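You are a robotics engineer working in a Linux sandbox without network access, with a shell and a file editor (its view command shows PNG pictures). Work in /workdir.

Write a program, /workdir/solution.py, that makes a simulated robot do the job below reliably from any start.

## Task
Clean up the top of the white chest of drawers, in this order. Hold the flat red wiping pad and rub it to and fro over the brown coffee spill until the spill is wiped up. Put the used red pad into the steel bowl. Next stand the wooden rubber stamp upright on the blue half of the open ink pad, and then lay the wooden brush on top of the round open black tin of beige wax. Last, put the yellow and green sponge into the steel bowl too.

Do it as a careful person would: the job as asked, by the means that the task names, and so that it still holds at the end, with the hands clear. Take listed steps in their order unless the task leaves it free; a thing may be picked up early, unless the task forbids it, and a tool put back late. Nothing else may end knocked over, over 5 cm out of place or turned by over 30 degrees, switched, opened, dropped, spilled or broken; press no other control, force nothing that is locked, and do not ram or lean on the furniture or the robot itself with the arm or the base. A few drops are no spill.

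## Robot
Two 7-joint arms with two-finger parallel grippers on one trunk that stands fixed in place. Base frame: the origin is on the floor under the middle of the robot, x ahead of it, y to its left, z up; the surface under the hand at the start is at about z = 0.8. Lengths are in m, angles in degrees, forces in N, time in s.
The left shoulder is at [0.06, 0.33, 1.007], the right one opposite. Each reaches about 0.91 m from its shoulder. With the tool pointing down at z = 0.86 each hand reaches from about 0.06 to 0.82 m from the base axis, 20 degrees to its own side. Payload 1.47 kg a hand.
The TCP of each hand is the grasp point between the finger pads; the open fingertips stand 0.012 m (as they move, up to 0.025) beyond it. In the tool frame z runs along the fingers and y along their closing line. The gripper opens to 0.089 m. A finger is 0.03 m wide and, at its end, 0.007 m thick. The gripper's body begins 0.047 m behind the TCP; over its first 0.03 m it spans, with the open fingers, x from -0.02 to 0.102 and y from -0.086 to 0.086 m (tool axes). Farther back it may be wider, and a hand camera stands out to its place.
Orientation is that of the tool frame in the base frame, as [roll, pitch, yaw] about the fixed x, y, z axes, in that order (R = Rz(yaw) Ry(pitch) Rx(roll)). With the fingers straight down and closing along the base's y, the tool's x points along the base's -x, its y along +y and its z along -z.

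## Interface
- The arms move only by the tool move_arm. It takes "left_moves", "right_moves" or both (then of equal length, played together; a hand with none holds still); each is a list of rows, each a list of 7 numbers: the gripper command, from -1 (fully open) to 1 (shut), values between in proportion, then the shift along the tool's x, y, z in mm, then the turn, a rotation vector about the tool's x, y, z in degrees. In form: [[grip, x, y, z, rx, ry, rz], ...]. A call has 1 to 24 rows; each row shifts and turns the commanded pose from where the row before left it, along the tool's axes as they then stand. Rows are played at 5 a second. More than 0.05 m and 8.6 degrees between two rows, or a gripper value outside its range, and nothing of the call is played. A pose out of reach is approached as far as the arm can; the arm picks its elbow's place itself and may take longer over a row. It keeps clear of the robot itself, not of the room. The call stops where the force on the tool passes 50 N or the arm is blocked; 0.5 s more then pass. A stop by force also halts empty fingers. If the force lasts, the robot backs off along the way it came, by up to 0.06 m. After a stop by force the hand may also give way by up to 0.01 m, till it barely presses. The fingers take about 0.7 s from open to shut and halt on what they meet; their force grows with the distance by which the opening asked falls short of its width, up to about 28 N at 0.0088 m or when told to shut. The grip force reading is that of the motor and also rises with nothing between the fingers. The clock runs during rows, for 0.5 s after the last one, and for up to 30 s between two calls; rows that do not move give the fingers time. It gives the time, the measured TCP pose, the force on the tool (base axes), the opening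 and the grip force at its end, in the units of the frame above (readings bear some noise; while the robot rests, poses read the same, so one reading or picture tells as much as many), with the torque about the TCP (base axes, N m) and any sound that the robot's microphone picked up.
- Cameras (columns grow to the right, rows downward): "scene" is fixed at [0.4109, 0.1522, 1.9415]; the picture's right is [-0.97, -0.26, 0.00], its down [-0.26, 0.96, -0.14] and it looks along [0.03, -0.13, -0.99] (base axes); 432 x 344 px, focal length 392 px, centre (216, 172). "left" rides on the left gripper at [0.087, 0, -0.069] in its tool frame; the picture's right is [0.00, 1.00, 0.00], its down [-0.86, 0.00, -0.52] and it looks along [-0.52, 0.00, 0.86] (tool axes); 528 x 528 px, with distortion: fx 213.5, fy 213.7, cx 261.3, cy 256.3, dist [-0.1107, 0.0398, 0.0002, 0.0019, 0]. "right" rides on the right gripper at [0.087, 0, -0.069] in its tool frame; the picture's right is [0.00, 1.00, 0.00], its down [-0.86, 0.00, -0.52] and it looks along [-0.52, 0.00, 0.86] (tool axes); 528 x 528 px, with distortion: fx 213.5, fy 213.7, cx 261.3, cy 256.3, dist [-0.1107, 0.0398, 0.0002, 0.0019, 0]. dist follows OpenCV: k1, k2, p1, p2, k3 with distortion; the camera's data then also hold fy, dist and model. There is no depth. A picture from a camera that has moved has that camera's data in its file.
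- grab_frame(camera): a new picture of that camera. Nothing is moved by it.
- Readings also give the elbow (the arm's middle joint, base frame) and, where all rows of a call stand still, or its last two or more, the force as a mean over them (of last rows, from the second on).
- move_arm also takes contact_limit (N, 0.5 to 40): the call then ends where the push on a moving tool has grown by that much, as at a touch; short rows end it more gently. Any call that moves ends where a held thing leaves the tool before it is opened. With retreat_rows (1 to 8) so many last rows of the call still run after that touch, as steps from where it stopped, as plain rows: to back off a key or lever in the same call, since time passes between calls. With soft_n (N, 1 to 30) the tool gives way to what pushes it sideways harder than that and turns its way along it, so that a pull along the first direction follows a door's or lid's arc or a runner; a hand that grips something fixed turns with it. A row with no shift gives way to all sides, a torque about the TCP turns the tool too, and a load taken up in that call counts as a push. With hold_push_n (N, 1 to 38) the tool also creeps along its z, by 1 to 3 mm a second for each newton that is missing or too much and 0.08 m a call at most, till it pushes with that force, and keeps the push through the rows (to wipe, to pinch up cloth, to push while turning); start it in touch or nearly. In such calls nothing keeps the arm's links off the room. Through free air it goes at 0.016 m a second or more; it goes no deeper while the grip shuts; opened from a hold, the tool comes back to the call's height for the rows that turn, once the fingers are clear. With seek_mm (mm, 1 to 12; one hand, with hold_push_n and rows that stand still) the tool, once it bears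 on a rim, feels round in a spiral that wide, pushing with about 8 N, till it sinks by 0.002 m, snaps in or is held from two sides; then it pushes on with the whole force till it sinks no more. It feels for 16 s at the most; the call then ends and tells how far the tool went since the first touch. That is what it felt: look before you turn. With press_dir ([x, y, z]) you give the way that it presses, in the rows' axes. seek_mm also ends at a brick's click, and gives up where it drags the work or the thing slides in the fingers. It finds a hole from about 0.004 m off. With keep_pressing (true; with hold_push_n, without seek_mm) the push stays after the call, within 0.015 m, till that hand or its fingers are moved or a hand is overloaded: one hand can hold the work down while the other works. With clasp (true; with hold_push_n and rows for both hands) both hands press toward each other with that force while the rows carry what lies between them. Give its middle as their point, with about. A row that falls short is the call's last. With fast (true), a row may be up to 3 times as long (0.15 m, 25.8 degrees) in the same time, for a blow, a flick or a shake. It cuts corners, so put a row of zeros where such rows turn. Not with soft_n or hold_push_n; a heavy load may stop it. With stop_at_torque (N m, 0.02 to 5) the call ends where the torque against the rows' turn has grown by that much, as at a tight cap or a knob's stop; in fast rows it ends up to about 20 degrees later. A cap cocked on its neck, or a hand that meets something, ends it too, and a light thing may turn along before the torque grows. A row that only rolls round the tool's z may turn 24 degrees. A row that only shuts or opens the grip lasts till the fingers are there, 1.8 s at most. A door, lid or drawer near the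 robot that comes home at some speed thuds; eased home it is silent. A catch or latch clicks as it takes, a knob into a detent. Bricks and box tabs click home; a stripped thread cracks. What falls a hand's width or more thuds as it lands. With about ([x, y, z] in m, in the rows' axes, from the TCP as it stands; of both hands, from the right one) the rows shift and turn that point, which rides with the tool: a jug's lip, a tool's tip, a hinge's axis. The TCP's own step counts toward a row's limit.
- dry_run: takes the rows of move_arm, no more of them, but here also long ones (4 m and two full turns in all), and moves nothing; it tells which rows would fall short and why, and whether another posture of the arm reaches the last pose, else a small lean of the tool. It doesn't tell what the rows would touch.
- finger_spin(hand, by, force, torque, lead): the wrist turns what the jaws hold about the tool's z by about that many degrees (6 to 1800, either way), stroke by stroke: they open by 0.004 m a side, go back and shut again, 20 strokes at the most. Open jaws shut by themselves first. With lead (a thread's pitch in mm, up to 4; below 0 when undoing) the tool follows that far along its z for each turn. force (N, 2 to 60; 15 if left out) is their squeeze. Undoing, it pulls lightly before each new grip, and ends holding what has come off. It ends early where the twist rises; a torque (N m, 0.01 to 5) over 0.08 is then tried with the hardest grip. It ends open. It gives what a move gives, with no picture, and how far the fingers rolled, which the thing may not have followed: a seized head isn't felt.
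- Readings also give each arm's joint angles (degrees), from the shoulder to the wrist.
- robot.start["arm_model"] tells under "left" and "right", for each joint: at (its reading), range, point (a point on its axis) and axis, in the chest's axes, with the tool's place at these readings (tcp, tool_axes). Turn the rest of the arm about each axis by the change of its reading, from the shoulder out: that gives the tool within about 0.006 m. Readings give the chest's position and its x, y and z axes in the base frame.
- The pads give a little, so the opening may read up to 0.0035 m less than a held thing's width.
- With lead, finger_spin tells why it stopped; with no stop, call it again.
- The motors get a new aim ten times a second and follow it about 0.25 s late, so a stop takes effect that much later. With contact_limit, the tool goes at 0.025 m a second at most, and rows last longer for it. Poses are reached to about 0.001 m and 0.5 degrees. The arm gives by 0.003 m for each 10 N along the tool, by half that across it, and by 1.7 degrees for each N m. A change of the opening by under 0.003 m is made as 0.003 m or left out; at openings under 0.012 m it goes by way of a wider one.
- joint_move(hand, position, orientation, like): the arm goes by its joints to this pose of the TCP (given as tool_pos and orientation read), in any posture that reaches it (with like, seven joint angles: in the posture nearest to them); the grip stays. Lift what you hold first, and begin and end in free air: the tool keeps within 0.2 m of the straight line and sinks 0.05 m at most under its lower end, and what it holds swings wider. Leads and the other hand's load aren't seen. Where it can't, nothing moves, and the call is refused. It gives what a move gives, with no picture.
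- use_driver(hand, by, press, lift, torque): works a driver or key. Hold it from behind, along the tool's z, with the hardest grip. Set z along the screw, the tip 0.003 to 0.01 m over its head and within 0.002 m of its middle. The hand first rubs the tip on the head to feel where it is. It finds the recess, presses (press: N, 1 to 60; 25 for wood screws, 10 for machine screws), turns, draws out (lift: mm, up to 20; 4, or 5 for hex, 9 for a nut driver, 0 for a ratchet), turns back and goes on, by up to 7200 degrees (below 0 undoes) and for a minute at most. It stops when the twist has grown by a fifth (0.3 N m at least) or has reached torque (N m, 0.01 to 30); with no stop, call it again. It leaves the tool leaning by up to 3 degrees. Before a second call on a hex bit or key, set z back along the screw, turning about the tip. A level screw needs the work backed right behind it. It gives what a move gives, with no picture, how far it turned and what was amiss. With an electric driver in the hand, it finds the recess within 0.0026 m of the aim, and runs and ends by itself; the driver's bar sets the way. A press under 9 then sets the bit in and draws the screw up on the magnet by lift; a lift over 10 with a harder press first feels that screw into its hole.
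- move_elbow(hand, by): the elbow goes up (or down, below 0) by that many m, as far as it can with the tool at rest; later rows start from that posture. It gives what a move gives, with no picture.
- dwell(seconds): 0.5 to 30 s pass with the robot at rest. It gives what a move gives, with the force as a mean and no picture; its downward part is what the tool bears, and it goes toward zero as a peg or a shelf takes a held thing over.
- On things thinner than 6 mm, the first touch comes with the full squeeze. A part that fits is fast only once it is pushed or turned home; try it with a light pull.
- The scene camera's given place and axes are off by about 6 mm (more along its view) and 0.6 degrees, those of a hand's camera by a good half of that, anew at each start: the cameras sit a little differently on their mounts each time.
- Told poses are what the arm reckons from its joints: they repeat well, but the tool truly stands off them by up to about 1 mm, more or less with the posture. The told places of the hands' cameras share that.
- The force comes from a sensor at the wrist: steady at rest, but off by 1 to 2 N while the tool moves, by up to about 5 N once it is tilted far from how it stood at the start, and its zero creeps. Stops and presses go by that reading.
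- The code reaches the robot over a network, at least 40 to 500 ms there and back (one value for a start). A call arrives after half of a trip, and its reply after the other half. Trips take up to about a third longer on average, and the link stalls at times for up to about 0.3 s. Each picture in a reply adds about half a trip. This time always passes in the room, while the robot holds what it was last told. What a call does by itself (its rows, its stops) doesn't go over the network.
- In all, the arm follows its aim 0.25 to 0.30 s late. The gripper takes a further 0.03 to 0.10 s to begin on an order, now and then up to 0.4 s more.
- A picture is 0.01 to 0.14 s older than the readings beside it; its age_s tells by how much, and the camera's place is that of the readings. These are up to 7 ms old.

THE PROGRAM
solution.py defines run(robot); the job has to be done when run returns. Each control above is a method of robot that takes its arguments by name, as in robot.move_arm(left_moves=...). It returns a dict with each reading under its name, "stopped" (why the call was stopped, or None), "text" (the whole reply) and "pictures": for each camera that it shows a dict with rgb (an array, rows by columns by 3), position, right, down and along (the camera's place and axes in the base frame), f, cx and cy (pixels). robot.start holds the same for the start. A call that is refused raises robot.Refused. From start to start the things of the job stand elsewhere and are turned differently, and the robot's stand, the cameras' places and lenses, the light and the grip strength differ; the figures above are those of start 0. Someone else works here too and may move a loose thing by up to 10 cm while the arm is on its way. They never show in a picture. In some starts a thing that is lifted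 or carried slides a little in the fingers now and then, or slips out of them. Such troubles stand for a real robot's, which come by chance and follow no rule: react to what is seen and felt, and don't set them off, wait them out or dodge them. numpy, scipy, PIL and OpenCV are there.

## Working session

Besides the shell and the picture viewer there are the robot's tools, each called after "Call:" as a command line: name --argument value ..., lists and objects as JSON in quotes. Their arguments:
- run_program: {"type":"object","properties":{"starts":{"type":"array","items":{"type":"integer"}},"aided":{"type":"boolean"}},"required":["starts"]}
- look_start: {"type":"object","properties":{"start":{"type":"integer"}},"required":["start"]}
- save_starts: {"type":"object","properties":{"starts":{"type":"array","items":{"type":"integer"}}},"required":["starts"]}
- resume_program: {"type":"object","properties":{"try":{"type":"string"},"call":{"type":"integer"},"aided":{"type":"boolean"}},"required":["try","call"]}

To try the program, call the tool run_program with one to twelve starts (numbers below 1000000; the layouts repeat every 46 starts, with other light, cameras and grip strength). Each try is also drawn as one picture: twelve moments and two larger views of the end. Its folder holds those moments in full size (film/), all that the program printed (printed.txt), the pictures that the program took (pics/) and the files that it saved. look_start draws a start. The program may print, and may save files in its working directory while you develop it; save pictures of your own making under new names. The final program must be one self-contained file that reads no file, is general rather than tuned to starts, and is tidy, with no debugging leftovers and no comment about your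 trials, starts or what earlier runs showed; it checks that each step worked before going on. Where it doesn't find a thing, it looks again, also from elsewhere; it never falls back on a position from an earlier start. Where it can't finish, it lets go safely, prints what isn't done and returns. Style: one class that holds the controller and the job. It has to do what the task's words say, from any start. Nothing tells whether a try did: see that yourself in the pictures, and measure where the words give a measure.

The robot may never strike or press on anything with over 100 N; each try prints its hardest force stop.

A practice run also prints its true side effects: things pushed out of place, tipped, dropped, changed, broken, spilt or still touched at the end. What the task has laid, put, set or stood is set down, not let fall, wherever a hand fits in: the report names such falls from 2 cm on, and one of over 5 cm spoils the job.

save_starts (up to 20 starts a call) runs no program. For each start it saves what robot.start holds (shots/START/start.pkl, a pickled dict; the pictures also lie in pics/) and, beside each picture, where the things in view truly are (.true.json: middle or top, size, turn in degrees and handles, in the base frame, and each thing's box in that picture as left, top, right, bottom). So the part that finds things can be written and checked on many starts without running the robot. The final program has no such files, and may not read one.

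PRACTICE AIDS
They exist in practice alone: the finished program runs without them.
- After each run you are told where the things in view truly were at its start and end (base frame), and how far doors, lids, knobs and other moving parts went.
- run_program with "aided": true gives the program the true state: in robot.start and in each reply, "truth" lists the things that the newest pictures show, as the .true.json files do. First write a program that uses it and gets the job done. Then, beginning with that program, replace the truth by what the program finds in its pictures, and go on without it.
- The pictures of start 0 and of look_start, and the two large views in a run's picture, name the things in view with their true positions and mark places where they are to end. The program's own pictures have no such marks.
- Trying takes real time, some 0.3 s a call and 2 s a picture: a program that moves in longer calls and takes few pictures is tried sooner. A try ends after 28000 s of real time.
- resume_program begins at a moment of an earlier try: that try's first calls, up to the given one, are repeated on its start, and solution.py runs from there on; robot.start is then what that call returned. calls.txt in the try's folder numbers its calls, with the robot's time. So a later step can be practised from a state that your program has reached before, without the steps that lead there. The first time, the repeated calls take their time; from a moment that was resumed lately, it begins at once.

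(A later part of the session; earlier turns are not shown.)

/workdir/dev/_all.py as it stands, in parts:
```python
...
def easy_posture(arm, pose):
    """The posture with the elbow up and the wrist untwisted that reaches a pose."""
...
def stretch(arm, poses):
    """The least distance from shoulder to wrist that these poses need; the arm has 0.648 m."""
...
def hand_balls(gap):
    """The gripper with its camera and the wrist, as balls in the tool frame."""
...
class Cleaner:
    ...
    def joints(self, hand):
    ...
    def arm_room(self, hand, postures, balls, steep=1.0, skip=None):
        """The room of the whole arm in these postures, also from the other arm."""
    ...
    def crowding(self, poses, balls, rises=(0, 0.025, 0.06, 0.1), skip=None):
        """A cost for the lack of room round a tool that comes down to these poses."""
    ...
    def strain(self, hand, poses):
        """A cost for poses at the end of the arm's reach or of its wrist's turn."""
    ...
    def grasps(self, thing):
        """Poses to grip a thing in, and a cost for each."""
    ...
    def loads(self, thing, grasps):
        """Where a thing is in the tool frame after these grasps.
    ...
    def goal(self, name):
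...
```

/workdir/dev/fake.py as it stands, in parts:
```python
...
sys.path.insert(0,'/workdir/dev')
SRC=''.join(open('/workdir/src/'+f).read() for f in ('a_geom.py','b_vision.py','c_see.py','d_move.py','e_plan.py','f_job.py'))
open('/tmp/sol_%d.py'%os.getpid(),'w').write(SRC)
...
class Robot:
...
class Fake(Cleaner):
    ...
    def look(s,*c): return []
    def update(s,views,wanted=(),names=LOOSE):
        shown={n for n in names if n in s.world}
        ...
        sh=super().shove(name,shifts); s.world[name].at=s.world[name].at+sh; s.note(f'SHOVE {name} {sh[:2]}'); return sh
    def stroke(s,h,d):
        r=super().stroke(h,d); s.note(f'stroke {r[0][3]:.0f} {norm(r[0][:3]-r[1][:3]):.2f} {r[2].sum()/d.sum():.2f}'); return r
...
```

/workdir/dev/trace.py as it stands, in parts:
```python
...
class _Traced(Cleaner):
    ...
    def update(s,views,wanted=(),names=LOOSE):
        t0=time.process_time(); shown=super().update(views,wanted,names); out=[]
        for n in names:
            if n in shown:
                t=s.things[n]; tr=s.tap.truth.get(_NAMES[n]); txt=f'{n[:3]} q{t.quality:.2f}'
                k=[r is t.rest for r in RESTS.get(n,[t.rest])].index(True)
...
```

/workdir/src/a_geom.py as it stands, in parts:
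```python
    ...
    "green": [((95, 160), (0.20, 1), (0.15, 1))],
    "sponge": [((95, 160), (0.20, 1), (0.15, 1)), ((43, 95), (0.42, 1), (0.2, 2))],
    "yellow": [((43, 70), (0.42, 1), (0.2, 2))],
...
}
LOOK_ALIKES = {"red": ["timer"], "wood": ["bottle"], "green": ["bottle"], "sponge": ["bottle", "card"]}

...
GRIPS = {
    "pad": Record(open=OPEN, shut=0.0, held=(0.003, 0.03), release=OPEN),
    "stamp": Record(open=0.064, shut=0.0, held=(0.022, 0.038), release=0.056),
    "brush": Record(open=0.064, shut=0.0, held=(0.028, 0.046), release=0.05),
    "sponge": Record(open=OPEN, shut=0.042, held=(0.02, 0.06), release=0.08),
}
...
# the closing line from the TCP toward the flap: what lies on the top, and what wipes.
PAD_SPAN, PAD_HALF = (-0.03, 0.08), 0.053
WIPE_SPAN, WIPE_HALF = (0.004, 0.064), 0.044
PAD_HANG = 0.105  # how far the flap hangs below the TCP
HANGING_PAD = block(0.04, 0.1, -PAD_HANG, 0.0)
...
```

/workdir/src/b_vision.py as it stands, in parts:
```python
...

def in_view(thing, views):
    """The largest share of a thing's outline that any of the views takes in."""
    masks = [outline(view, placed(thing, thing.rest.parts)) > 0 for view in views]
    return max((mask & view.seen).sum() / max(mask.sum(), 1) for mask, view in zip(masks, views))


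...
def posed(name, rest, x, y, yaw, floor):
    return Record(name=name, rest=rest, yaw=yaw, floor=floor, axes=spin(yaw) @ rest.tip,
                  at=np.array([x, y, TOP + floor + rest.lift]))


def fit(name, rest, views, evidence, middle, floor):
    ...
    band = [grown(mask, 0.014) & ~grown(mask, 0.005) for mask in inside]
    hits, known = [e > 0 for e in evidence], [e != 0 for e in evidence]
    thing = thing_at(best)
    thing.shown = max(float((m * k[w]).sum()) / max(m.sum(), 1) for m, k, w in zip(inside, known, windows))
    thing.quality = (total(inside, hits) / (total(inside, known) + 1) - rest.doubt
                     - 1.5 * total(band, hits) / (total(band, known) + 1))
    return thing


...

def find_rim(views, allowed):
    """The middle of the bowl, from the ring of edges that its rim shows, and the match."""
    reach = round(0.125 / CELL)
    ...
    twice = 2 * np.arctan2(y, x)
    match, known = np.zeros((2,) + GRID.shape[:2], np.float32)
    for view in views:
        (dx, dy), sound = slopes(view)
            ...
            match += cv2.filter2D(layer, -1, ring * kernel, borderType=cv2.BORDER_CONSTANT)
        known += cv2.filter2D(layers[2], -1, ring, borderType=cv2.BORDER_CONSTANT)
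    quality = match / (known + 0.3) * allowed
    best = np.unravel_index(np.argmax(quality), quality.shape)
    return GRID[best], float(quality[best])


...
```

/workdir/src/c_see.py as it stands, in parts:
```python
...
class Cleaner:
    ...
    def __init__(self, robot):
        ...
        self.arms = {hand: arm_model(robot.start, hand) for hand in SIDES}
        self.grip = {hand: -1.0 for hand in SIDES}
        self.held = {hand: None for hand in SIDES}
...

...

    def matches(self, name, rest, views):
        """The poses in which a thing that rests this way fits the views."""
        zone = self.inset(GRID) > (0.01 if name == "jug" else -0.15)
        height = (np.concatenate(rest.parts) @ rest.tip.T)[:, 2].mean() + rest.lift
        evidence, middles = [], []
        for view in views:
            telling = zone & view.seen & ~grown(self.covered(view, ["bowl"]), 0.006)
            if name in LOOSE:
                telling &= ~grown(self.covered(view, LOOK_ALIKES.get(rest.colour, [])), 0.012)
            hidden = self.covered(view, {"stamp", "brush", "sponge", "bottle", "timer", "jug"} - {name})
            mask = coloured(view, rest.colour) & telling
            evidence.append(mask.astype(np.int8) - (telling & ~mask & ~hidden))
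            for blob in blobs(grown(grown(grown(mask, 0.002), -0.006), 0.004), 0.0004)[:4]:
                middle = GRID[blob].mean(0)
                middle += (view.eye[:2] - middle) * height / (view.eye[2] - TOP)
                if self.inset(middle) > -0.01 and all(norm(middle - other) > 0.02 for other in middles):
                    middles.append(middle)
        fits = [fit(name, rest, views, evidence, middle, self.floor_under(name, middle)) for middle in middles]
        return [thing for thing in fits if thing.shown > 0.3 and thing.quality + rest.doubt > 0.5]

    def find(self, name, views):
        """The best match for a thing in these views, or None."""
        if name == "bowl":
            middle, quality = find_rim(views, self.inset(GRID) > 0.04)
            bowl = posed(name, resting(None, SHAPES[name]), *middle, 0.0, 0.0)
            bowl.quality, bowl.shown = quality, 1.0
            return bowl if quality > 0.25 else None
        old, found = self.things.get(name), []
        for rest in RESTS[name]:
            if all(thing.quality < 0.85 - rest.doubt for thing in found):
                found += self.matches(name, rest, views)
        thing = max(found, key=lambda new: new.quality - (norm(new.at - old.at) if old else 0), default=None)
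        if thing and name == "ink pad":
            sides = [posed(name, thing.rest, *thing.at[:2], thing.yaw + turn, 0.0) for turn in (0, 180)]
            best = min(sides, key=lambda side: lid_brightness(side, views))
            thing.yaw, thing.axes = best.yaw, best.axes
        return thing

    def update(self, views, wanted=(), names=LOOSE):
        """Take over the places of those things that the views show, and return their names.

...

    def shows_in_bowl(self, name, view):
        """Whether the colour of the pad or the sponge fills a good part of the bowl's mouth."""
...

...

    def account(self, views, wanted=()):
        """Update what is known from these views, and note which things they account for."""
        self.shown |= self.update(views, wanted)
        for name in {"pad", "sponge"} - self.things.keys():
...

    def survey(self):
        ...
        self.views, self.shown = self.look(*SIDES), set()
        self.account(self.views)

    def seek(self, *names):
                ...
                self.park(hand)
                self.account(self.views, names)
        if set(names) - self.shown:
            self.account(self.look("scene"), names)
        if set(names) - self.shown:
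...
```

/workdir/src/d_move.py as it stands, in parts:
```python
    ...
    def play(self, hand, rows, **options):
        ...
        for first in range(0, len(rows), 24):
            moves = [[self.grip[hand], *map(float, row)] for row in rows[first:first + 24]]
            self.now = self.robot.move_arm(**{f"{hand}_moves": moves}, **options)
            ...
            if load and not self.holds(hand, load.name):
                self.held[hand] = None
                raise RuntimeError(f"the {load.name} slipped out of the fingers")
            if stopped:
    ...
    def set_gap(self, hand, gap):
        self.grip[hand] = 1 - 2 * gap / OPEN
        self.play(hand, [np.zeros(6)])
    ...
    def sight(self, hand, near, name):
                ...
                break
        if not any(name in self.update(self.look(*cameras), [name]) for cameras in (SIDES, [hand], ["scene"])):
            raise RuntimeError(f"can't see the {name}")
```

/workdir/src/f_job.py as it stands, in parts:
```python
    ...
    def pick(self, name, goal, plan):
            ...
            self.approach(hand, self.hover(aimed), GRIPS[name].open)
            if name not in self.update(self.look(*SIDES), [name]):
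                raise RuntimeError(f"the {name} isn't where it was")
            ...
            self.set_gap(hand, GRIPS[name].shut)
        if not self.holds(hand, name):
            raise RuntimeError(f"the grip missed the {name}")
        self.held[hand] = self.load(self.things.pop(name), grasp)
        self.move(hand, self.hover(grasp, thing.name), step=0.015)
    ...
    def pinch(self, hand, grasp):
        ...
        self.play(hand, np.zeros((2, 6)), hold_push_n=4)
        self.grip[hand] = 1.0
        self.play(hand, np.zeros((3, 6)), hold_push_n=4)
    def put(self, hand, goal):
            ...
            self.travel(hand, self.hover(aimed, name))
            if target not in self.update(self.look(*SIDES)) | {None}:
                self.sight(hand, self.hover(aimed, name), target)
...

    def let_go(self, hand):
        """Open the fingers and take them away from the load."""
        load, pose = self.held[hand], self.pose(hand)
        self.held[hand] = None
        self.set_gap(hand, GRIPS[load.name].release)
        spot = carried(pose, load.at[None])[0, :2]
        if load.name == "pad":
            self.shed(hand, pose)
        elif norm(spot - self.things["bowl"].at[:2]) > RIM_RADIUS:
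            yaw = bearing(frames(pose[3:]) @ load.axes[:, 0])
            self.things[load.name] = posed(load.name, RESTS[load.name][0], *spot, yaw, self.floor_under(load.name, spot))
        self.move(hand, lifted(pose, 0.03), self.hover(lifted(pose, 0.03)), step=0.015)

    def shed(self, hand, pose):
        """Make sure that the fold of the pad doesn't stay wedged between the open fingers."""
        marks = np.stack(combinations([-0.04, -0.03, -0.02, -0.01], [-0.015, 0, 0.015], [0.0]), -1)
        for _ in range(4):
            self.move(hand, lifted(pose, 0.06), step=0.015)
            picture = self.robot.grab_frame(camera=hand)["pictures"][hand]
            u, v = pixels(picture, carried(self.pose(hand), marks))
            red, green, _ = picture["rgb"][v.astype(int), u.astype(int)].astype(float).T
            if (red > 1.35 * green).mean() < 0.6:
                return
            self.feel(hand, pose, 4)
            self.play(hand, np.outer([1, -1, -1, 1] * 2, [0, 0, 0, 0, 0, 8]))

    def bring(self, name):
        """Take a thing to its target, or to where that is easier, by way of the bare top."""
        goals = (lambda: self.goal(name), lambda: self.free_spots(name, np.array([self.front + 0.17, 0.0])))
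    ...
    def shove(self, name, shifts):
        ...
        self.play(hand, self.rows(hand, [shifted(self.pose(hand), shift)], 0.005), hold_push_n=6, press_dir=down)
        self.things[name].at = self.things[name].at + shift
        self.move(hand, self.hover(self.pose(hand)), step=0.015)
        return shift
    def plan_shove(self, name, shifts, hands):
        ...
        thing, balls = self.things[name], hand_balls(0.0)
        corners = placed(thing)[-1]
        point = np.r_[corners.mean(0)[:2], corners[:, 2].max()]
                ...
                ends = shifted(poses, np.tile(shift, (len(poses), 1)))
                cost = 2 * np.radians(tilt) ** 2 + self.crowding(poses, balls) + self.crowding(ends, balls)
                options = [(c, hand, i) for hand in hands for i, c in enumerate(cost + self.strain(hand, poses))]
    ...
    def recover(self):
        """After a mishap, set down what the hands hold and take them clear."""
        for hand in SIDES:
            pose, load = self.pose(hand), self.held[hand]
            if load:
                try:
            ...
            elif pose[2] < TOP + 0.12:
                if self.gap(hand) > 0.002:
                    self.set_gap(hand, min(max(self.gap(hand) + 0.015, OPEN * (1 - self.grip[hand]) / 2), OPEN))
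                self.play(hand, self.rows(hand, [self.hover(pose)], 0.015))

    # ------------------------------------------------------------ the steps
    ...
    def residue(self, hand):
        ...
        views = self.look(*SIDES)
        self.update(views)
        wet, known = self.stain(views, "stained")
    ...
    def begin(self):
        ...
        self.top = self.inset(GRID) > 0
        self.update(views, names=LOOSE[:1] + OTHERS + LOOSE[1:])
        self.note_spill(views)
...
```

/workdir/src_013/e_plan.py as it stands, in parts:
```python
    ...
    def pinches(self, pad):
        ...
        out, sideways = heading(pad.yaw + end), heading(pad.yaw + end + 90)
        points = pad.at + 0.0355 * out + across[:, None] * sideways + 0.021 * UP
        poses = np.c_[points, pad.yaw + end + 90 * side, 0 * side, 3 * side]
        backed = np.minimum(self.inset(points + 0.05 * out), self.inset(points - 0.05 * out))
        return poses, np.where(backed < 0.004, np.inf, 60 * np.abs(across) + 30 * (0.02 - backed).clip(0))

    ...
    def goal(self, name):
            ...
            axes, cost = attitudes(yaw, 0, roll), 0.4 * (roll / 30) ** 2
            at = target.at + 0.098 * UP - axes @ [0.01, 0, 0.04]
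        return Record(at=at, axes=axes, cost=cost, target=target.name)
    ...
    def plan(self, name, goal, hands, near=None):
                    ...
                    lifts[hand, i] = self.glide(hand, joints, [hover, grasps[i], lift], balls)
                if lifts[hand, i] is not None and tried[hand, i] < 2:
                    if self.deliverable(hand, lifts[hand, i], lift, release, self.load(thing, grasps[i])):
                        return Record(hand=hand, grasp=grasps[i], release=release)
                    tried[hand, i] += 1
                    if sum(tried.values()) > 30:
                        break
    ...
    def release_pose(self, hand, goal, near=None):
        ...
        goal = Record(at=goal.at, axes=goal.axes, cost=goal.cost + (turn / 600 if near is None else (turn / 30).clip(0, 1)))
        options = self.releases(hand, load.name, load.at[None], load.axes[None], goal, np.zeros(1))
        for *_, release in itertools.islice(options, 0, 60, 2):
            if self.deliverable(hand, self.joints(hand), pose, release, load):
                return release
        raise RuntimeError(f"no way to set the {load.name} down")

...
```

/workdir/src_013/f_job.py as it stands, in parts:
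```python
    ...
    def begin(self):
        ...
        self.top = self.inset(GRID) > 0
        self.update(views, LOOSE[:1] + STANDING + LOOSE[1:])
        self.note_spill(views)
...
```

```bash
cd /workdir && cp -r src src_014 && cat > /tmp/ed1.py <<'EOF'
import re
def sub(f, a, b, n=1):
    p='/workdir/src/'+f; s=open(p).read()
    assert s.count(a)>=1, (f, a)
    assert n==0 or s.count(a)==n, (f, a, s.count(a))
    open(p,'w').write(s.replace(a,b))
EOF
cat > /tmp/e.py <<'EOF'
exec(open('/tmp/ed1.py').read())
# --- constants
sub('a_geom.py','"pad": Record(open=OPEN, shut=0.0,','"pad": Record(open=0.078, shut=0.0,')
sub('a_geom.py','shut=0.042, held=(0.02, 0.06)','shut=0.034, held=(0.02, 0.06)')
sub('a_geom.py','PAD_SPAN, PAD_HALF = (-0.03, 0.08), 0.053','PAD_SPAN, PAD_HALF = (-0.025, 0.092), 0.053')
sub('a_geom.py','PAD_HANG = 0.105','PAD_HANG = 0.118')
sub('a_geom.py','"sponge": [((95, 160), (0.20, 1), (0.15, 1)),','"sponge": [((95, 160), (0.14, 1), (0.15, 1)),')
sub('a_geom.py','LOOK_ALIKES = {"red": ["timer"], "wood": ["bottle"], "green": ["bottle"], "sponge": ["bottle", "card"]}',
 'LOOK_ALIKES = {"red": ["timer"], "wood": ["bottle"], "green": ["bottle"], "beige": ["sponge"],\n               "sponge": ["bottle", "card"]}')
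# --- vision
sub('b_vision.py','''def in_view(thing, views):
    """The largest share of a thing's outline that any of the views takes in."""
    masks = [outline(view, placed(thing, thing.rest.parts)) > 0 for view in views]
    return max((mask & view.seen).sum() / max(mask.sum(), 1) for mask, view in zip(masks, views))
''','''def sureness(thing, views, shares):
    """How well views fix a thing's place, from the share of it that each shows and from how near."""
    return sum(share ** 2 / norm(view.eye - thing.at) for view, share in zip(views, shares))
''')
sub('b_vision.py','''                  at=np.array([x, y, TOP + floor + rest.lift]))''','''                  at=np.array([x, y, TOP + floor + rest.lift]), sure=0.0)''')
sub('b_vision.py','''    hits, known = [e > 0 for e in evidence], [e != 0 for e in evidence]
    thing = thing_at(best)
    thing.shown = max(float((m * k[w]).sum()) / max(m.sum(), 1) for m, k, w in zip(inside, known, windows))
    thing.quality = (total(inside, hits) / (total(inside, known) + 1) - rest.doubt
                     - 1.5 * total(band, hits) / (total(band, known) + 1))
''','''    known = [e != 0 for e in evidence]
    shares = [float((m * k[w]).sum()) / max(m.sum(), 1) for m, k, w in zip(inside, known, windows)]
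    thing = thing_at(best)
    thing.shown, thing.sure = max(shares), sureness(thing, views, shares)
    thing.quality = (total(inside, [e > 0 for e in evidence]) / (total(inside, known) + 1) - rest.doubt
                     - 1.5 * total(band, [e > 0.5 for e in evidence]) / (total(band, known) + 1))
''')
sub('b_vision.py','''def find_rim(views, allowed):
    """The middle of the bowl, from the ring of edges that its rim shows, and the match."""''','''def find_bowl(views, allowed):
    """The bowl, from the ring of edges that its rim shows, or None."""''')
sub('b_vision.py','''    match, known = np.zeros((2,) + GRID.shape[:2], np.float32)
''','''    match, known = np.zeros(GRID.shape[:2], np.float32), []
''')
sub('b_vision.py','''        known += cv2.filter2D(layers[2], -1, ring, borderType=cv2.BORDER_CONSTANT)
    quality = match / (known + 0.3) * allowed
    best = np.unravel_index(np.argmax(quality), quality.shape)
    return GRID[best], float(quality[best])
''','''        known.append(cv2.filter2D(layers[2], -1, ring, borderType=cv2.BORDER_CONSTANT))
    quality = match / (sum(known) + 0.3) * allowed
    best = np.unravel_index(np.argmax(quality), quality.shape)
    bowl = posed("bowl", resting(None, SHAPES["bowl"]), *GRID[best], 0.0, 0.0)
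    bowl.quality, bowl.sure = quality[best], sureness(bowl, views, [share[best] for share in known])
    return bowl if bowl.quality > 0.25 else None
''')
s=open('/workdir/src/c_see.py').read()
a=s.index('    def matches('); b=s.index('    def shows_in_bowl')
s=s[:a]+'''    def matches(self, name, rest, views):
        """The poses in which a thing that rests this way might fit the views."""
        zone = self.inset(GRID) > (0.01 if name == "jug" else -0.15)
        height = (np.concatenate(rest.parts) @ rest.tip.T)[:, 2].mean() + rest.lift
        evidence, middles = [], []
        for view in views:
            telling = zone & view.seen & ~grown(self.covered(view, ["bowl"]), 0.006)
            if name in LOOSE:
                telling &= ~grown(self.covered(view, LOOK_ALIKES.get(rest.colour, [])), 0.012)
            hidden = self.covered(view, {"stamp", "brush", "sponge", "bottle", "timer", "jug"} - {name})
            mask = coloured(view, rest.colour) & telling
            weight = np.where(self.top & ~self.covered(view, {"tin"} - {name}), 1, 0.3).astype(np.float32)
            evidence.append(mask * weight - (telling & ~mask & ~hidden))
            for blob in blobs(grown(grown(grown(mask, 0.002), -0.006), 0.004), 0.0004)[:4]:
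                middle = GRID[blob].mean(0)
                middles.append(middle + (view.eye[:2] - middle) * height / (view.eye[2] - TOP))
        if name in self.things:
            middles.insert(0, np.concatenate(placed(self.things[name], rest.parts)).mean(0)[:2])
        fits = [fit(name, rest, views, evidence, middle, self.floor_under(name, middle))
                for i, middle in enumerate(middles)
                if self.inset(middle) > -0.01 and all(norm(middle - other) > 0.02 for other in middles[:i])]
        return [thing for thing in fits if thing.shown > 0.3 and self.inset(thing.at) > 0.012]

    def find(self, name, views):
        """The best match for a thing in these views, or None; it has to be better far from where it was."""
        if name == "bowl":
            return find_bowl(views, self.inset(GRID) > 0.04)
        old, found = self.things.get(name), []

        def belief(new):
            return new.quality + (0.12 - min(norm(new.at - old.at), 0.4) if old else 0)

        for rest in RESTS[name]:
            if all(thing.quality < 0.85 - rest.doubt for thing in found):
                found += [thing for thing in self.matches(name, rest, views) if belief(thing) + rest.doubt > 0.5]
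        thing = max(found, key=belief, default=None)
        if thing and name == "ink pad":
            sides = [posed(name, thing.rest, *thing.at[:2], thing.yaw + turn, 0.0) for turn in (0, 180)]
            best = min(sides, key=lambda side: lid_brightness(side, views))
            thing.yaw, thing.axes = best.yaw, best.axes
        return thing

    def update(self, views, names=LOOSE):
        """Take over the places of those things that the views show, and return their names.

        A poorer view than the last counts only if the thing has clearly moved.
        """
        shown = set()
        for name in names:
            if name in self.in_bowl or any(load and load.name == name for load in self.held.values()):
                continue
            old, new = self.things.get(name), self.find(name, views)
            if new:
                shown.add(name)
                if not old or new.sure > 0.7 * old.sure or norm(new.at - old.at) > 0.012 + 0.03 / new.sure:
                    self.things[name] = new
        return shown

'''+s[b:]
open('/workdir/src/c_see.py','w').write(s)
sub('c_see.py','def account(self, views, wanted=()):','def account(self, views):')
sub('c_see.py','self.update(views, wanted)','self.update(views)')
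sub('c_see.py','self.account(self.views, names)','self.account(self.views)')
sub('c_see.py','self.account(self.look("scene"), names)','self.account(self.look("scene"))')
sub('d_move.py','self.update(self.look(*cameras), [name])','self.update(self.look(*cameras))')
sub('f_job.py','self.update(self.look(*SIDES), [name])','self.update(self.look(*SIDES))',2)
sub('f_job.py','self.update(views, names=LOOSE[:1]','self.update(views, LOOSE[:1]')
# --- grip
sub('d_move.py','''                self.held[hand] = None
                raise RuntimeError(f"the {load.name} slipped out of the fingers")''','''                self.held[hand], self.gaps[hand] = None, GRIPS[load.name].release
                raise RuntimeError(f"the {load.name} slipped out of the fingers")''')
sub('d_move.py','moves = [[self.grip[hand], *map(float, row)]','moves = [[1 - 2 * self.gaps[hand] / OPEN, *map(float, row)]')
sub('d_move.py','self.grip[hand] = 1 - 2 * gap / OPEN','self.gaps[hand] = gap',2)
sub('c_see.py','self.grip = {hand: -1.0 for hand in SIDES}','self.gaps = {hand: OPEN for hand in SIDES}  # as asked for')
sub('f_job.py','self.grip[hand] = 1.0','self.gaps[hand] = 0.0')
sub('f_job.py','''        if not self.holds(hand, name):
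            raise''','''        if not self.holds(hand, name):
            self.set_gap(hand, GRIPS[name].open)
            raise''')
sub('f_job.py','''                if self.gap(hand) > 0.002:
                    self.set_gap(hand, min(max(self.gap(hand) + 0.015, OPEN * (1 - self.grip[hand]) / 2), OPEN))
                self.play(hand, self.rows(hand, [self.hover(pose)], 0.015))
''','''                self.set_gap(hand, self.gaps[hand])
                self.play(hand, self.rows(hand, [self.hover(pose)], 0.015))
''')
sub('f_job.py','''        """After a mishap, set down what the hands hold and take them clear."""
''','''        """After a mishap, set down what the hands hold and take them clear."""
        for thing in self.things.values():
            thing.sure = 0.0
''')
# --- pad pinch and release
sub('e_plan.py','''        points = pad.at + 0.0355 * out + across[:, None] * sideways + 0.021 * UP
        poses = np.c_[points, pad.yaw + end + 90 * side, 0 * side, 3 * side]
        backed = np.minimum(self.inset(points + 0.05 * out), self.inset(points - 0.05 * out))
''','''        points = pad.at + 0.044 * out + across[:, None] * sideways + 0.025 * UP
        poses = np.c_[points, pad.yaw + end + 90 * side, 0 * side, 3.5 * side]
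        backed = np.minimum(self.inset(points + 0.045 * out), self.inset(points - 0.045 * out))
''')
sub('e_plan.py','axes @ [0.01, 0, 0.04]','axes @ [0.006, 0, 0.04]')
s=open('/workdir/src/f_job.py').read()
a=s.index('    def let_go('); b=s.index('    def bring(')
s=s[:a]+'''    def let_go(self, hand):
        """Open the fingers and take them away from the load."""
        load, pose = self.held[hand], self.pose(hand)
        self.held[hand] = None
        spot, along = carried(pose, load.at[None])[0, :2], frames(pose[3:]) @ load.axes[:, 0]
        if load.name == "pad":
            self.shed(hand, along)
        elif norm(spot - self.things["bowl"].at[:2]) > RIM_RADIUS:
            floor = self.floor_under(load.name, spot)
            self.things[load.name] = posed(load.name, RESTS[load.name][0], *spot, bearing(along), floor)
        self.set_gap(hand, GRIPS[load.name].release)
        self.move(hand, lifted(pose, 0.03), self.hover(lifted(pose, 0.03)), step=0.015)

    def shed(self, hand, flap):
        """Draw the opening fingers off the pad's fold, until shutting them shows that it has stayed behind."""
        pose = self.pose(hand)
        for _ in range(4):
            for gap, step in zip((0.0, 0.03, 0.06, OPEN), between(pose, shifted(pose, 0.008 * UP - 0.022 * flap), 4)):
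                self.gaps[hand] = gap
                self.feel(hand, step, 4)
            self.set_gap(hand, OPEN)
            self.move(hand, lifted(pose, 0.03), step=0.015)
            self.set_gap(hand, 0.0)
            if not self.holds(hand, "pad"):
                return
            self.feel(hand, pose, 4)

'''+s[b:]
open('/workdir/src/f_job.py','w').write(s)
# --- shove
sub('f_job.py','''        self.things[name].at = self.things[name].at + shift
''','''        self.things[name].at, self.things[name].sure = self.things[name].at + shift, 0.0
''')
s=open('/workdir/src/f_job.py').read()
a=s.index('        corners = placed(thing)[-1]'); b=s.index('                cost = 2 * np.radians(tilt)')
s=s[:a]+'''        box = prism(placed(thing)[-1])
        body = np.concatenate([packed(part, 0.004) for part in SHAPES[name]])[:, :3] @ thing.axes.T + thing.at
        body[:, 2] = body[:, 2].clip(TOP + 0.004)
        yaw, tilt = combinations(np.arange(0, 360, 15), [0, 15, 30, 45])
        angles = np.c_[yaw, tilt, 0 * yaw]
        tips = frames(angles) @ [0, 0, finger_reach(0.0)] - UP * 0.015 * heading(tilt)[:, 1:2]
        with self.without(name):
            least = min(self.room(body, 0.004, 1e6), 0.008) - 0.002
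            for shift in shifts:
                # Pressed on behind its middle, a thing doesn't roll over.
                points = np.r_[box.at, box.top] - np.outer(np.linspace(0, 0.6, 7) * (box.top - TOP), shift / norm(shift))
                point = points[max((beside(box, points) < -0.011).sum() - 1, 0)]
                if self.room(body + shift, 0.004, 1e6) < least or self.inset(point + shift) < 0.04:
                    continue
                poses, ends = np.c_[point - tips, angles], np.c_[point + shift - tips, angles]
'''+s[b:]
open('/workdir/src/f_job.py','w').write(s)
# --- dev
p='/workdir/dev/trace.py'; s=open(p).read()
s=s.replace("def update(s,views,wanted=(),names=LOOSE):","def update(s,views,names=LOOSE):").replace("super().update(views,wanted,names)","super().update(views,names)")
s=s.replace("t0=time.process_time(); shown","t0=time.process_time(); was=dict(s.things); shown")
s=s.replace("txt=f'{n[:3]} q{t.quality:.2f}'","txt=f'{n[:3]} '+('=' if was.get(n) is t else f'q{t.quality:.2f}')")
s=s.replace("    def stroke(s,h,d):","    def shed(s,h,f):\n        s.tap.log('SHED'); super().shed(h,f)\n    def stroke(s,h,d):")
open(p,'w').write(s)
p='/workdir/dev/fake.py'; s=open(p).read()
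s=s.replace("def update(s,views,wanted=(),names=LOOSE):","def update(s,views,names=LOOSE):")
open(p,'w').write(s)
EOF
python3 /tmp/e.py && ./build.sh dev/trace.py && grep -n "grip\[" src/*.py; (python3 dev/fake.py $(seq 0 22) > /tmp/f1.txt & python3 dev/fake.py $(seq 23 45) > /tmp/f2.txt; wait); cat /tmp/f1.txt /tmp/f2.txt | grep -c "All done"; cat /tmp/f1.txt /tmp/f2.txt | grep "TROUBLE\|SHOVE\|Not done\|stroke.*stroke" | cut -c1-330
```

```text
1612 solution.py
44
4 cpu 6 sim 166 calls 69 pad r g[8 0 4] r[-0 -0 0] | stroke 15 0.07 1.00 | stamp l g[285  0  0] r[23 -0 0] | brush r g[67 28 0] r[40 28 0] | SHOVE sponge [-0.063 -0.03 ] | sponge r g[342 28  0] r[-0 13 -0] ['All done.']
8 cpu 7 sim 158 calls 66 pad r g[82 0 4] r[-0 -0 0] | stroke 30 0.11 1.00 | stamp l g[ 0 30 0] r[-52 30  0] | SHOVE brush [-0.063  0.03 ] | brush l g[-72 50 -0] r[-10 50  0] | sponge l g[334  0  0] r[-45 30  0] ['All done.']
9 cpu 187 sim 261 calls 112 SHOVE pad [0.028 0.028] | SHOVE pad [0.028 0.028] | SHOVE pad [0.028 0.028] | SHOVE pad [0.028 0.028] | pad r g[42 0 4] r[-0 -0 0] | stroke -105 0.05 1.00 | TROUBLE no way to set the pad down | SHOVE pad [0.028 0.028] | SHOVE pad [0.028 0.028] | SHOVE pad [0.028 0.028] | stamp r g[75 0 0] r[31 -0 0] |
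10 cpu 11 sim 202 calls 86 SHOVE ink pad [0.017 0.017] | pad r g[-6 0 4] r[-0 -0 0] | stroke 45 0.07 1.00 | stamp l g[330  0  0] r[-21 -0  0] | brush r g[-35 28 -0] r[60 28 0] | SHOVE sponge [-0.07  0.  ] | sponge l g[278 15  0] r[-30 15  0] | sponge r g[120 15  0] r[ 0 -0 0] ['All done.']
12 cpu 8 sim 188 calls 80 SHOVE ink pad [0.024 0.   ] | pad r g[366  0  4] r[-0 -0 0] | stroke 15 0.10 1.00 | stamp l g[345  0  0] r[-42 -0  0] | brush l g[ 1 15 0] r[10 15 -0] | sponge l g[84 28 0] r[-60 28  0] | sponge r g[30 15 0] r[-0 -0 0] ['All done.']
18 cpu 8 sim 177 calls 72 pad r g[-37  0 -4] r[-15 -0  0] | stroke 45 0.10 1.00 | stamp l g[315  0  0] r[-25 -0  0] | SHOVE brush [-0.063  0.03 ] | brush l g[-65 28 -0] r[-40 28  0] | sponge r g[56 28 0] r[-15 13 -0] ['All done.']
23 cpu 7 sim 169 calls 69 pad r g[-37  0 -4] r[ 0 -0 0] | stroke 45 0.10 1.00 | stamp l g[285  0  0] r[ 8 -0 0] | SHOVE brush [-0.07  0.  ] | brush r g[83 40 0] r[ 79 39 -14] | sponge r g[91 15 0] r[ 0 -0 0] ['All done.']
30 cpu 177 sim 233 calls 99 SHOVE pad [0.028 0.028] | SHOVE pad [0.028 0.028] | SHOVE pad [ 0.   -0.04] | SHOVE pad [0.   0.04] | SHOVE pad [ 0.   -0.04] | SHOVE pad [0.   0.04] | SHOVE pad [ 0.   -0.04] | SHOVE pad [0.   0.04] | stamp l g[270  0  0] r[-38 -0  0] | brush l g[-82 15 -0] r[-50 15  0] | sponge r g[96 15 0] r[ 0 -0 
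31 cpu 12 sim 162 calls 67 SHOVE pad [0.028 0.028] | pad r g[-90  0 -4] r[-0 -0 0] | stroke -45 0.09 1.00 | stamp l g[15 0 0] r[-67 -0  0] | brush r g[95 28 0] r[40 28 -0] | sponge r g[80 40 0] r[15 10 -0] ['All done.']
33 cpu 7 sim 164 calls 66 pad r g[180  0  4] r[15 -0 0] | stroke -90 0.07 1.00 | stamp l g[345 15  0] r[-18 15  0] | brush l g[-51 40 -0] r[-60 40  0] | SHOVE sponge [-0.07  0.  ] | sponge l g[278  0  0] r[-45 30  0] ['All done.']
45 cpu 7 sim 187 calls 81 SHOVE ink pad [0.    0.024] | pad r g[23 0 -4] r[-0 -0 0] | stroke 75 0.08 1.00 | stamp r g[75 0 0] r[40 -0 0] | brush r g[50 40 0] r[60 40 0] | sponge l g[337 50  0] r[-60 50  0] | sponge r g[330 15  0] r[-0 -0 -0] ['All done.']
```

```bash
cd /workdir && cat > /tmp/d1.py <<'EOF'
import sys
sys.argv=['x']
exec(open('/workdir/dev/fake.py').read().split("if __name__")[0])
for st in (9,30):
    d,T=load(st); c=Fake(d,T,True); c.begin()
    print(st,'front',c.front,'right',c.right)
    for n,t in c.things.items(): print('  ',n,t.at,round(t.yaw))
    thing=c.things['pad']; g,cost=c.grasps(thing); balls=hand_balls(GRIPS['pad'].open)
    cost=cost+c.crowding(g,balls,skip='pad'); at,axes=c.loads(thing,g)
    for h in SIDES:
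        print(h,(cost+c.strain(h,g)).round(1))
        opts=c.releases(h,'pad',at,axes,c.goal('pad'),cost+c.strain(h,g))
        with c.without('pad'):
          for k,(cc,_,i,rel) in enumerate(itertools.islice(opts,0,40,4)):
            ld=c.load(thing,g[i]); hov=c.hover(rel,'pad'); b=np.r_[hand_balls(OPEN),ld.balls]
            q=easy_posture(c.arms[h],hov)
            print('   ',round(cc,2),i,rel,'hover stretch',stretch(c.arms[h],hov).round(3),'room',c.arm_room(h,q[None],b).round(3), c.room(carried(hov,ld.balls[:,:3]),ld.balls[:,3]).round(3))
EOF
python3 /tmp/d1.py
```

```text
9 front 0.24000000000000005 right -0.45
   sponge [0.489 0.278 0.8  ] -151
   bowl [ 0.589 -0.326  0.8  ] -26
   pad [ 0.326 -0.217  0.8  ] -48
   timer [0.61 0.3  0.8 ] 0
   jug [0.535 0.44  0.8  ] 0
   stamp [0.418 0.096 0.8  ] 77
   bottle [ 0.478 -0.398  0.8  ] -147
   brush [ 0.529 -0.069  0.8  ] -245
   ink pad [0.524 0.114 0.8  ] -147
   tin [0.661 0.019 0.8  ] 64
left [0.1 0.9 0.8 1.6 1.5 0.2 0.9 0.9 1.7 1.6 0.1 0.9 0.9 1.6 1.9 0.1 0.8 0.9 1.5 1.8]
right [0.3 1.  1.  1.7 1.7 0.  0.7 0.7 1.5 1.4 0.  0.7 0.8 1.4 1.8 inf inf inf inf inf]
    0.39 10 [ 0.589 -0.32   0.858 -0.    -0.     0.   ] hover stretch 0.526 room [0.019] 0.03
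    0.4 5 [  0.587  -0.332   0.858 -15.     -0.      0.   ] hover stretch 0.525 room [0.02] 0.028
    0.41 10 [ 0.585 -0.322  0.858 45.    -0.     0.   ] hover stretch 0.523 room [0.023] 0.023
    0.46 10 [ 0.583 -0.324  0.858 75.    -0.     0.   ] hover stretch 0.521 room [0.025] 0.025
    0.61 10 [   0.593   -0.336    0.859 -105.      12.       0.   ] hover stretch 0.548 room [0.022] 0.028
    0.69 0 [ 0.586 -0.321  0.858 30.    -0.     0.   ] hover stretch 0.524 room [0.022] 0.025
    0.78 10 [  0.595  -0.342   0.861 -90.     24.     -0.   ] hover stretch 0.535 room [0.029] 0.034
    0.86 0 [  0.595  -0.334   0.859 -90.     12.      0.   ] hover stretch 0.533 room [0.021] 0.029
    0.96 5 [  0.578  -0.313   0.861 150.     24.      0.   ] hover stretch 0.629 room [0.003] 0.034
    1.22 5 [   0.579   -0.34     0.861 -105.      24.      -0.   ] hover stretch 0.556 room [0.013] 0.013
30 front 0.24000000000000005 right -0.5
   sponge [0.323 0.112 0.8  ] 96
   bowl [ 0.599 -0.327  0.8  ] -119
   pad [ 0.347 -0.182  0.8  ] -164
   timer [0.61 0.25 0.8 ] 0
   jug [0.535 0.39  0.8  ] 0
   stamp [ 0.293 -0.057  0.8  ] 20
   bottle [ 0.33  -0.432  0.8  ] -90
   brush [ 0.498 -0.048  0.8  ] -82
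   ink pad [0.624 0.137 0.8  ] 72
   tin [0.669 0.003 0.8  ] -74
left [inf inf inf inf inf 0.  0.8 0.7 1.6 1.4 0.  0.7 0.7 1.4 1.4 inf inf inf inf inf]
right [0.4 2.4 0.8 inf 1.5 0.1 0.9 0.8 1.7 1.6 0.1 0.8 0.8 1.6 1.6 0.1 0.8 0.8 1.5 1.5]
    0.47 15 [ 0.599 -0.333  0.858 -0.    -0.     0.   ] hover stretch 0.535 room [0.02] 0.039
    0.48 15 [ 0.602 -0.332  0.858 30.    -0.     0.   ] hover stretch 0.538 room [0.02] 0.039
    0.51 15 [  0.594  -0.33    0.858 -60.     -0.      0.   ] hover stretch 0.531 room [0.019] 0.039
    0.52 5 [ 0.599 -0.333  0.858 -0.    -0.     0.   ] hover stretch 0.535 room [0.02] 0.039
    0.52 10 [  0.602  -0.322   0.858 -30.     -0.      0.   ] hover stretch 0.538 room [0.02] 0.039
    0.54 15 [ 0.605 -0.329  0.858 75.    -0.     0.   ] hover stretch 0.54 room [0.021] 0.039
    0.54 5 [ 0.603 -0.331  0.858 45.    -0.     0.   ] hover stretch 0.539 room [0.02] 0.039
    0.56 10 [ 0.594 -0.324  0.858 60.    -0.     0.   ] hover stretch 0.531 room [0.019] 0.039
    0.56 5 [  0.594  -0.33    0.858 -60.     -0.      0.   ] hover stretch 0.531 room [0.019] 0.039
    0.57 15 [  0.601  -0.337   0.859 -45.     12.     -0.   ] hover stretch 0.488 room [0.029] 0.029
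```

```bash
cd /workdir && cat > /tmp/e.py <<'EOF'
exec(open('/tmp/ed1.py').read())
sub('e_plan.py','''                if lifts[hand, i] is not None and tried[hand, i] < 2:
''','''                sort = hand, i, round(release[4] / 10)
                if lifts[hand, i] is not None and tried[sort] < 2:
''')
sub('e_plan.py','''                    tried[hand, i] += 1
                    if sum(tried.values()) > 30:''','''                    tried[sort] += 1
                    if sum(tried.values()) > 40:''')
sub('e_plan.py','''        options = self.releases(hand, load.name, load.at[None], load.axes[None], goal, np.zeros(1))
        for *_, release in itertools.islice(options, 0, 60, 2):
            if self.deliverable(hand, self.joints(hand), pose, release, load):
                return release
''','''        tried = set()
        for *_, release in self.releases(hand, load.name, load.at[None], load.axes[None], goal, np.zeros(1)):
            sort = tuple((release[3:] / [30, 10, 10]).round())
            if sort not in tried and len(tried) < 40:
                tried.add(sort)
                if self.deliverable(hand, self.joints(hand), pose, release, load):
                    return release
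''')
EOF
python3 /tmp/e.py && python3 dev/fake.py 9 30 | cut -c1-400; sed -i 's/PAD_HANG = 0.118/PAD_HANG = 0.108/' src/a_geom.py;  python3 dev/fake.py 9 30 | cut -c1-400; ./build.sh dev/trace.py
```

```text
9 cpu 21 sim 144 calls 60 pad r g[42 0 -4] r[-90 12  0] | stroke -105 0.06 1.00 | stamp r g[75 0 0] r[31 -0 0] | brush l g[-65 15 -0] r[-60 15 -0] | sponge r g[29 40 0] r[-75 25  0] ['All done.']
30 cpu 16 sim 138 calls 55 pad r g[106  0  4] r[-0 12 -0] | stroke 15 0.10 1.00 | stamp l g[270  0  0] r[-38 -0  0] | brush l g[-82 15 -0] r[-60 15 -0] | sponge r g[96 15 0] r[ 0 -0 0] ['All done.']
9 cpu 16 sim 144 calls 60 pad r g[42 0 -4] r[-0 -0 0] | stroke -105 0.06 1.00 | stamp r g[75 0 0] r[31 -0 0] | brush l g[-65 15 -0] r[-60 15 -0] | sponge r g[29 40 0] r[-75 25  0] ['All done.']
30 cpu 6 sim 137 calls 55 pad r g[106  0  4] r[-0 -0 0] | stroke 15 0.10 1.00 | stamp l g[270  0  0] r[-38 -0  0] | brush l g[-82 15 -0] r[-60 15 -0] | sponge r g[96 15 0] r[ 0 -0 0] ['All done.']
1616 solution.py
```

Call:
run_program --starts '[3,10,9]' --aided true

```text
start 3: the program ran to its end; ended at 200 s after 120 calls; force stops 0; side effects: scouring pad was let fall 3 cm into its place; picture: runs/018_start3/film.png
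truly, at the start (base frame, m): scouring pad middle [0.362, -0.188, 0.805], turned 2.0 degrees; steel bowl middle [0.601, -0.352, 0.848], turned -166.0 degrees; rubber stamp middle [0.361, 0.086, 0.839], turned 146.0 degrees; ink pad middle [0.646, 0.169, 0.807], turned -134.0 degrees; pale wax brush middle [0.577, 0.02, 0.818], turned -38.0 degrees; open tin of shoe wax middle [0.752, -0.011, 0.809], turned 158.0 degrees; sponge middle [0.483, 0.141, 0.816]; proofer spray trigger middle [0.38, -0.351, 0.98], turned to -0.0 degrees (shut 0.0, open 20.0); proofer spray middle [0.38, -0.382, 0.912], turned -90.0 degrees; job card middle [0.38, 0.3, 0.801], turned -85.0 degrees
truly, at the end (base frame, m): scouring pad middle [0.598, -0.362, 0.823]; steel bowl middle [0.601, -0.353, 0.848], turned -166.0 degrees; rubber stamp middle [0.644, 0.169, 0.853], turned -135.0 degrees; ink pad middle [0.646, 0.169, 0.807], turned -134.0 degrees; pale wax brush middle [0.742, -0.012, 0.836], turned -20.0 degrees; open tin of shoe wax middle [0.752, -0.011, 0.809], turned 158.0 degrees; sponge middle [0.601, -0.353, 0.837], turned 17.0 degrees; proofer spray middle [0.38, -0.382, 0.912], turned -90.0 degrees; measuring jug middle [0.585, 0.44, 0.872], turned 0.0 degrees; job card middle [0.38, 0.3, 0.801], turned -85.0 degrees; navy shoelace middle [0.423, 0.477, 0.802]; dial middle [0.66, 0.3, 0.848], turned to 0.0 degrees (shut 0.0, open 355.0); kitchen timer middle [0.66, 0.3, 0.817], turned -90.0 degrees
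truly, parts that move: proofer spray trigger turns from 0 (shut) to 20 (open) degrees: -0 at the start, -0 to -0 on the way, -0 at the end; dial turns from 0 (shut) to 355 (open) degrees: 0 at the start, 0 to 0 on the way, 0 at the end; top right supply chest drawer slides from 0 (shut) to 393 (open) mm: 0 at the start, 0 to 0 on the way, 0 at the end; second right supply chest drawer slides from 0 (shut) to 393 (open) mm: 0 at the start, 0 to 0 on the way, 0 at the end; ink pad lid turns from 0 (shut) to 180 (open) degrees: 180 at the start, 180 to 180 on the way, 180 at the end; top left supply chest drawer slides from 0 (shut) to 393 (open) mm: 0 at the start, 0 to 0 on the way, 0 at the end; second left supply chest drawer slides from 0 (shut) to 393 (open) mm: 0 at the start, 0 to 0 on the way, 0 at the end
All done.

start 10: the program ran to its end; ended at 275 s after 171 calls; force stops 0; side effects: scouring pad was dropped, not set down; scouring pad was let fall 8 cm into its place; picture: runs/018_start10/film.png
truly, at the start (base frame, m): scouring pad middle [0.353, -0.181, 0.805], turned -96.0 degrees; steel bowl middle [0.592, -0.358, 0.848], turned -68.0 degrees; rubber stamp middle [0.543, 0.166, 0.839], turned 154.0 degrees; ink pad middle [0.547, 0.068, 0.807], turned 163.0 degrees; pale wax brush middle [0.579, -0.131, 0.818], turned -125.0 degrees; open tin of shoe wax middle [0.731, -0.11, 0.809], turned 180.0 degrees; sponge middle [0.728, 0.12, 0.816]; proofer spray trigger middle [0.38, -0.401, 0.98], turned to -0.0 degrees (shut 0.0, open 20.0); proofer spray middle [0.38, -0.432, 0.912], turned -90.0 degrees; job card middle [0.38, 0.25, 0.801], turned -85.0 degrees; ink pad lid middle [0.525, -0.001, 0.802], turned to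 180.0 degrees (shut 0.0, open 180.0); dial middle [0.66, 0.25, 0.848], turned to 0.0 degrees (shut 0.0, open 355.0); measuring jug middle [0.585, 0.39, 0.872], turned 0.0 degrees; kitchen timer middle [0.66, 0.25, 0.817], turned -90.0 degrees; top right supply chest drawer middle [0.471, -0.237, 0.68], slid to 0.0 (shut 0.0, open 0.393)
truly, at the end (base frame, m): scouring pad middle [0.583, -0.333, 0.835]; steel bowl middle [0.592, -0.358, 0.848], turned -68.0 degrees; rubber stamp middle [0.551, 0.067, 0.853], turned 163.0 degrees; ink pad middle [0.55, 0.066, 0.807], turned 162.0 degrees; pale wax brush middle [0.733, -0.114, 0.836], turned -30.0 degrees; open tin of shoe wax middle [0.732, -0.11, 0.809], turned 180.0 degrees; sponge middle [0.595, -0.382, 0.833], turned -99.0 degrees; proofer spray trigger middle [0.38, -0.401, 0.98], turned to -0.0 degrees (shut 0.0, open 20.0); proofer spray middle [0.38, -0.432, 0.912], turned -90.0 degrees; measuring jug middle [0.585, 0.39, 0.872], turned 0.0 degrees; job card middle [0.38, 0.25, 0.801], turned -85.0 degrees; navy shoelace middle [0.423, 0.427, 0.802]; dial middle [0.66, 0.25, 0.848], turned to 0.0 degrees (shut 0.0, open 355.0); kitchen timer middle [0.66, 0.25, 0.817], turned -90.0 degrees
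truly, parts that move: proofer spray trigger turns from 0 (shut) to 20 (open) degrees: -0 at the start, -0 to -0 on the way, -0 at the end; ink pad lid turns from 0 (shut) to 180 (open) degrees: 180 at the start, 180 to 180 on the way, 180 at the end; dial turns from 0 (shut) to 355 (open) degrees: 0 at the start, 0 to 0 on the way, 0 at the end; top right supply chest drawer slides from 0 (shut) to 393 (open) mm: 0 at the start, 0 to 0 on the way, 0 at the end
All done.

start 9: the program ran to its end; ended at 313 s after 208 calls; force stops 3, the hardest at 68 N; side effects: none; picture: runs/018_start9/film.png
truly, at the start (base frame, m): scouring pad middle [0.326, -0.217, 0.805], turned -48.0 degrees; steel bowl middle [0.589, -0.326, 0.848], turned -26.0 degrees; rubber stamp middle [0.418, 0.096, 0.839], turned 77.0 degrees; ink pad middle [0.524, 0.114, 0.807], turned -147.0 degrees; pale wax brush middle [0.529, -0.069, 0.818], turned -155.0 degrees; open tin of shoe wax middle [0.661, 0.019, 0.809], turned 64.0 degrees; sponge middle [0.489, 0.278, 0.816]; job card middle [0.33, 0.3, 0.801], turned -85.0 degrees; cream cleaner middle [0.576, -0.136, 1.513], turned -91.0 degrees; proofer spray middle [0.478, -0.398, 0.849], turned -147.0 degrees; dial middle [0.61, 0.3, 0.848], turned to 0.0 degrees (shut 0.0, open 355.0); measuring jug middle [0.535, 0.44, 0.872], turned 0.0 degrees; ink pad lid middle [0.564, 0.053, 0.802], turned to 180.0 degrees (shut 0.0, open 180.0)
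truly, at the end (base frame, m): scouring pad middle [0.595, -0.301, 0.821]; steel bowl middle [0.601, -0.309, 0.848], turned -22.0 degrees; rubber stamp middle [0.527, 0.115, 0.853], turned 32.0 degrees; ink pad middle [0.524, 0.114, 0.807], turned -147.0 degrees; pale wax brush middle [0.654, 0.017, 0.836], turned -150.0 degrees; open tin of shoe wax middle [0.661, 0.019, 0.809], turned 64.0 degrees; sponge middle [0.596, -0.313, 0.836], turned 29.0 degrees; proofer spray middle [0.516, -0.385, 0.847], turned -142.0 degrees; measuring jug middle [0.535, 0.44, 0.872], turned 0.0 degrees; job card middle [0.33, 0.3, 0.801], turned -85.0 degrees; proofer spray trigger middle [0.583, -0.417, 0.855], turned to -0.0 degrees (shut 0.0, open 20.0); dial middle [0.61, 0.3, 0.848], turned to 0.0 degrees (shut 0.0, open 355.0); navy shoelace middle [0.373, 0.477, 0.802]; kitchen timer middle [0.61, 0.3, 0.817], turned -90.0 degrees; cream cleaner middle [0.576, -0.136, 1.513], turned -91.0 degrees
truly, parts that move: dial turns from 0 (shut) to 355 (open) degrees: 0 at the start, 0 to 0 on the way, 0 at the end; ink pad lid turns from 0 (shut) to 180 (open) degrees: 180 at the start, 180 to 180 on the way, 180 at the end; proofer spray trigger turns from 0 (shut) to 20 (open) degrees: -0 at the start, -0 to -0 on the way, -0 at the end; top right supply chest drawer slides from 0 (shut) to 393 (open) mm: 0 at the start, 0 to 0 on the way, 0 at the end; hot tap turns from 0 (shut) to 85 (open) degrees: 0 at the start, 0 to 0 on the way, 0 at the end
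Trouble: the right hand was stopped: stopped in row 1 (right hand): the force on the tool passed its limit at 68 N (the readings are from after the stop); the commanded pose is now the measured one
Trouble: the sponge isn't where it was
Trouble: the sponge isn't where it was
Trouble: the sponge isn't where it was
Trouble: the right hand was stopped: stopped in row 1 (right hand): the force on the tool passed its limit at 61 N (the readings are from after the stop); the commanded pose is now the measured one
Trouble: the sponge isn't where it was
Trouble: the right hand was stopped: stopped in row 1 (right hand): the force on the tool passed its limit at 67 N (the readings are from after the stop); the commanded pose is now the measured one
Not done: the sponge isn't at the bowl
```

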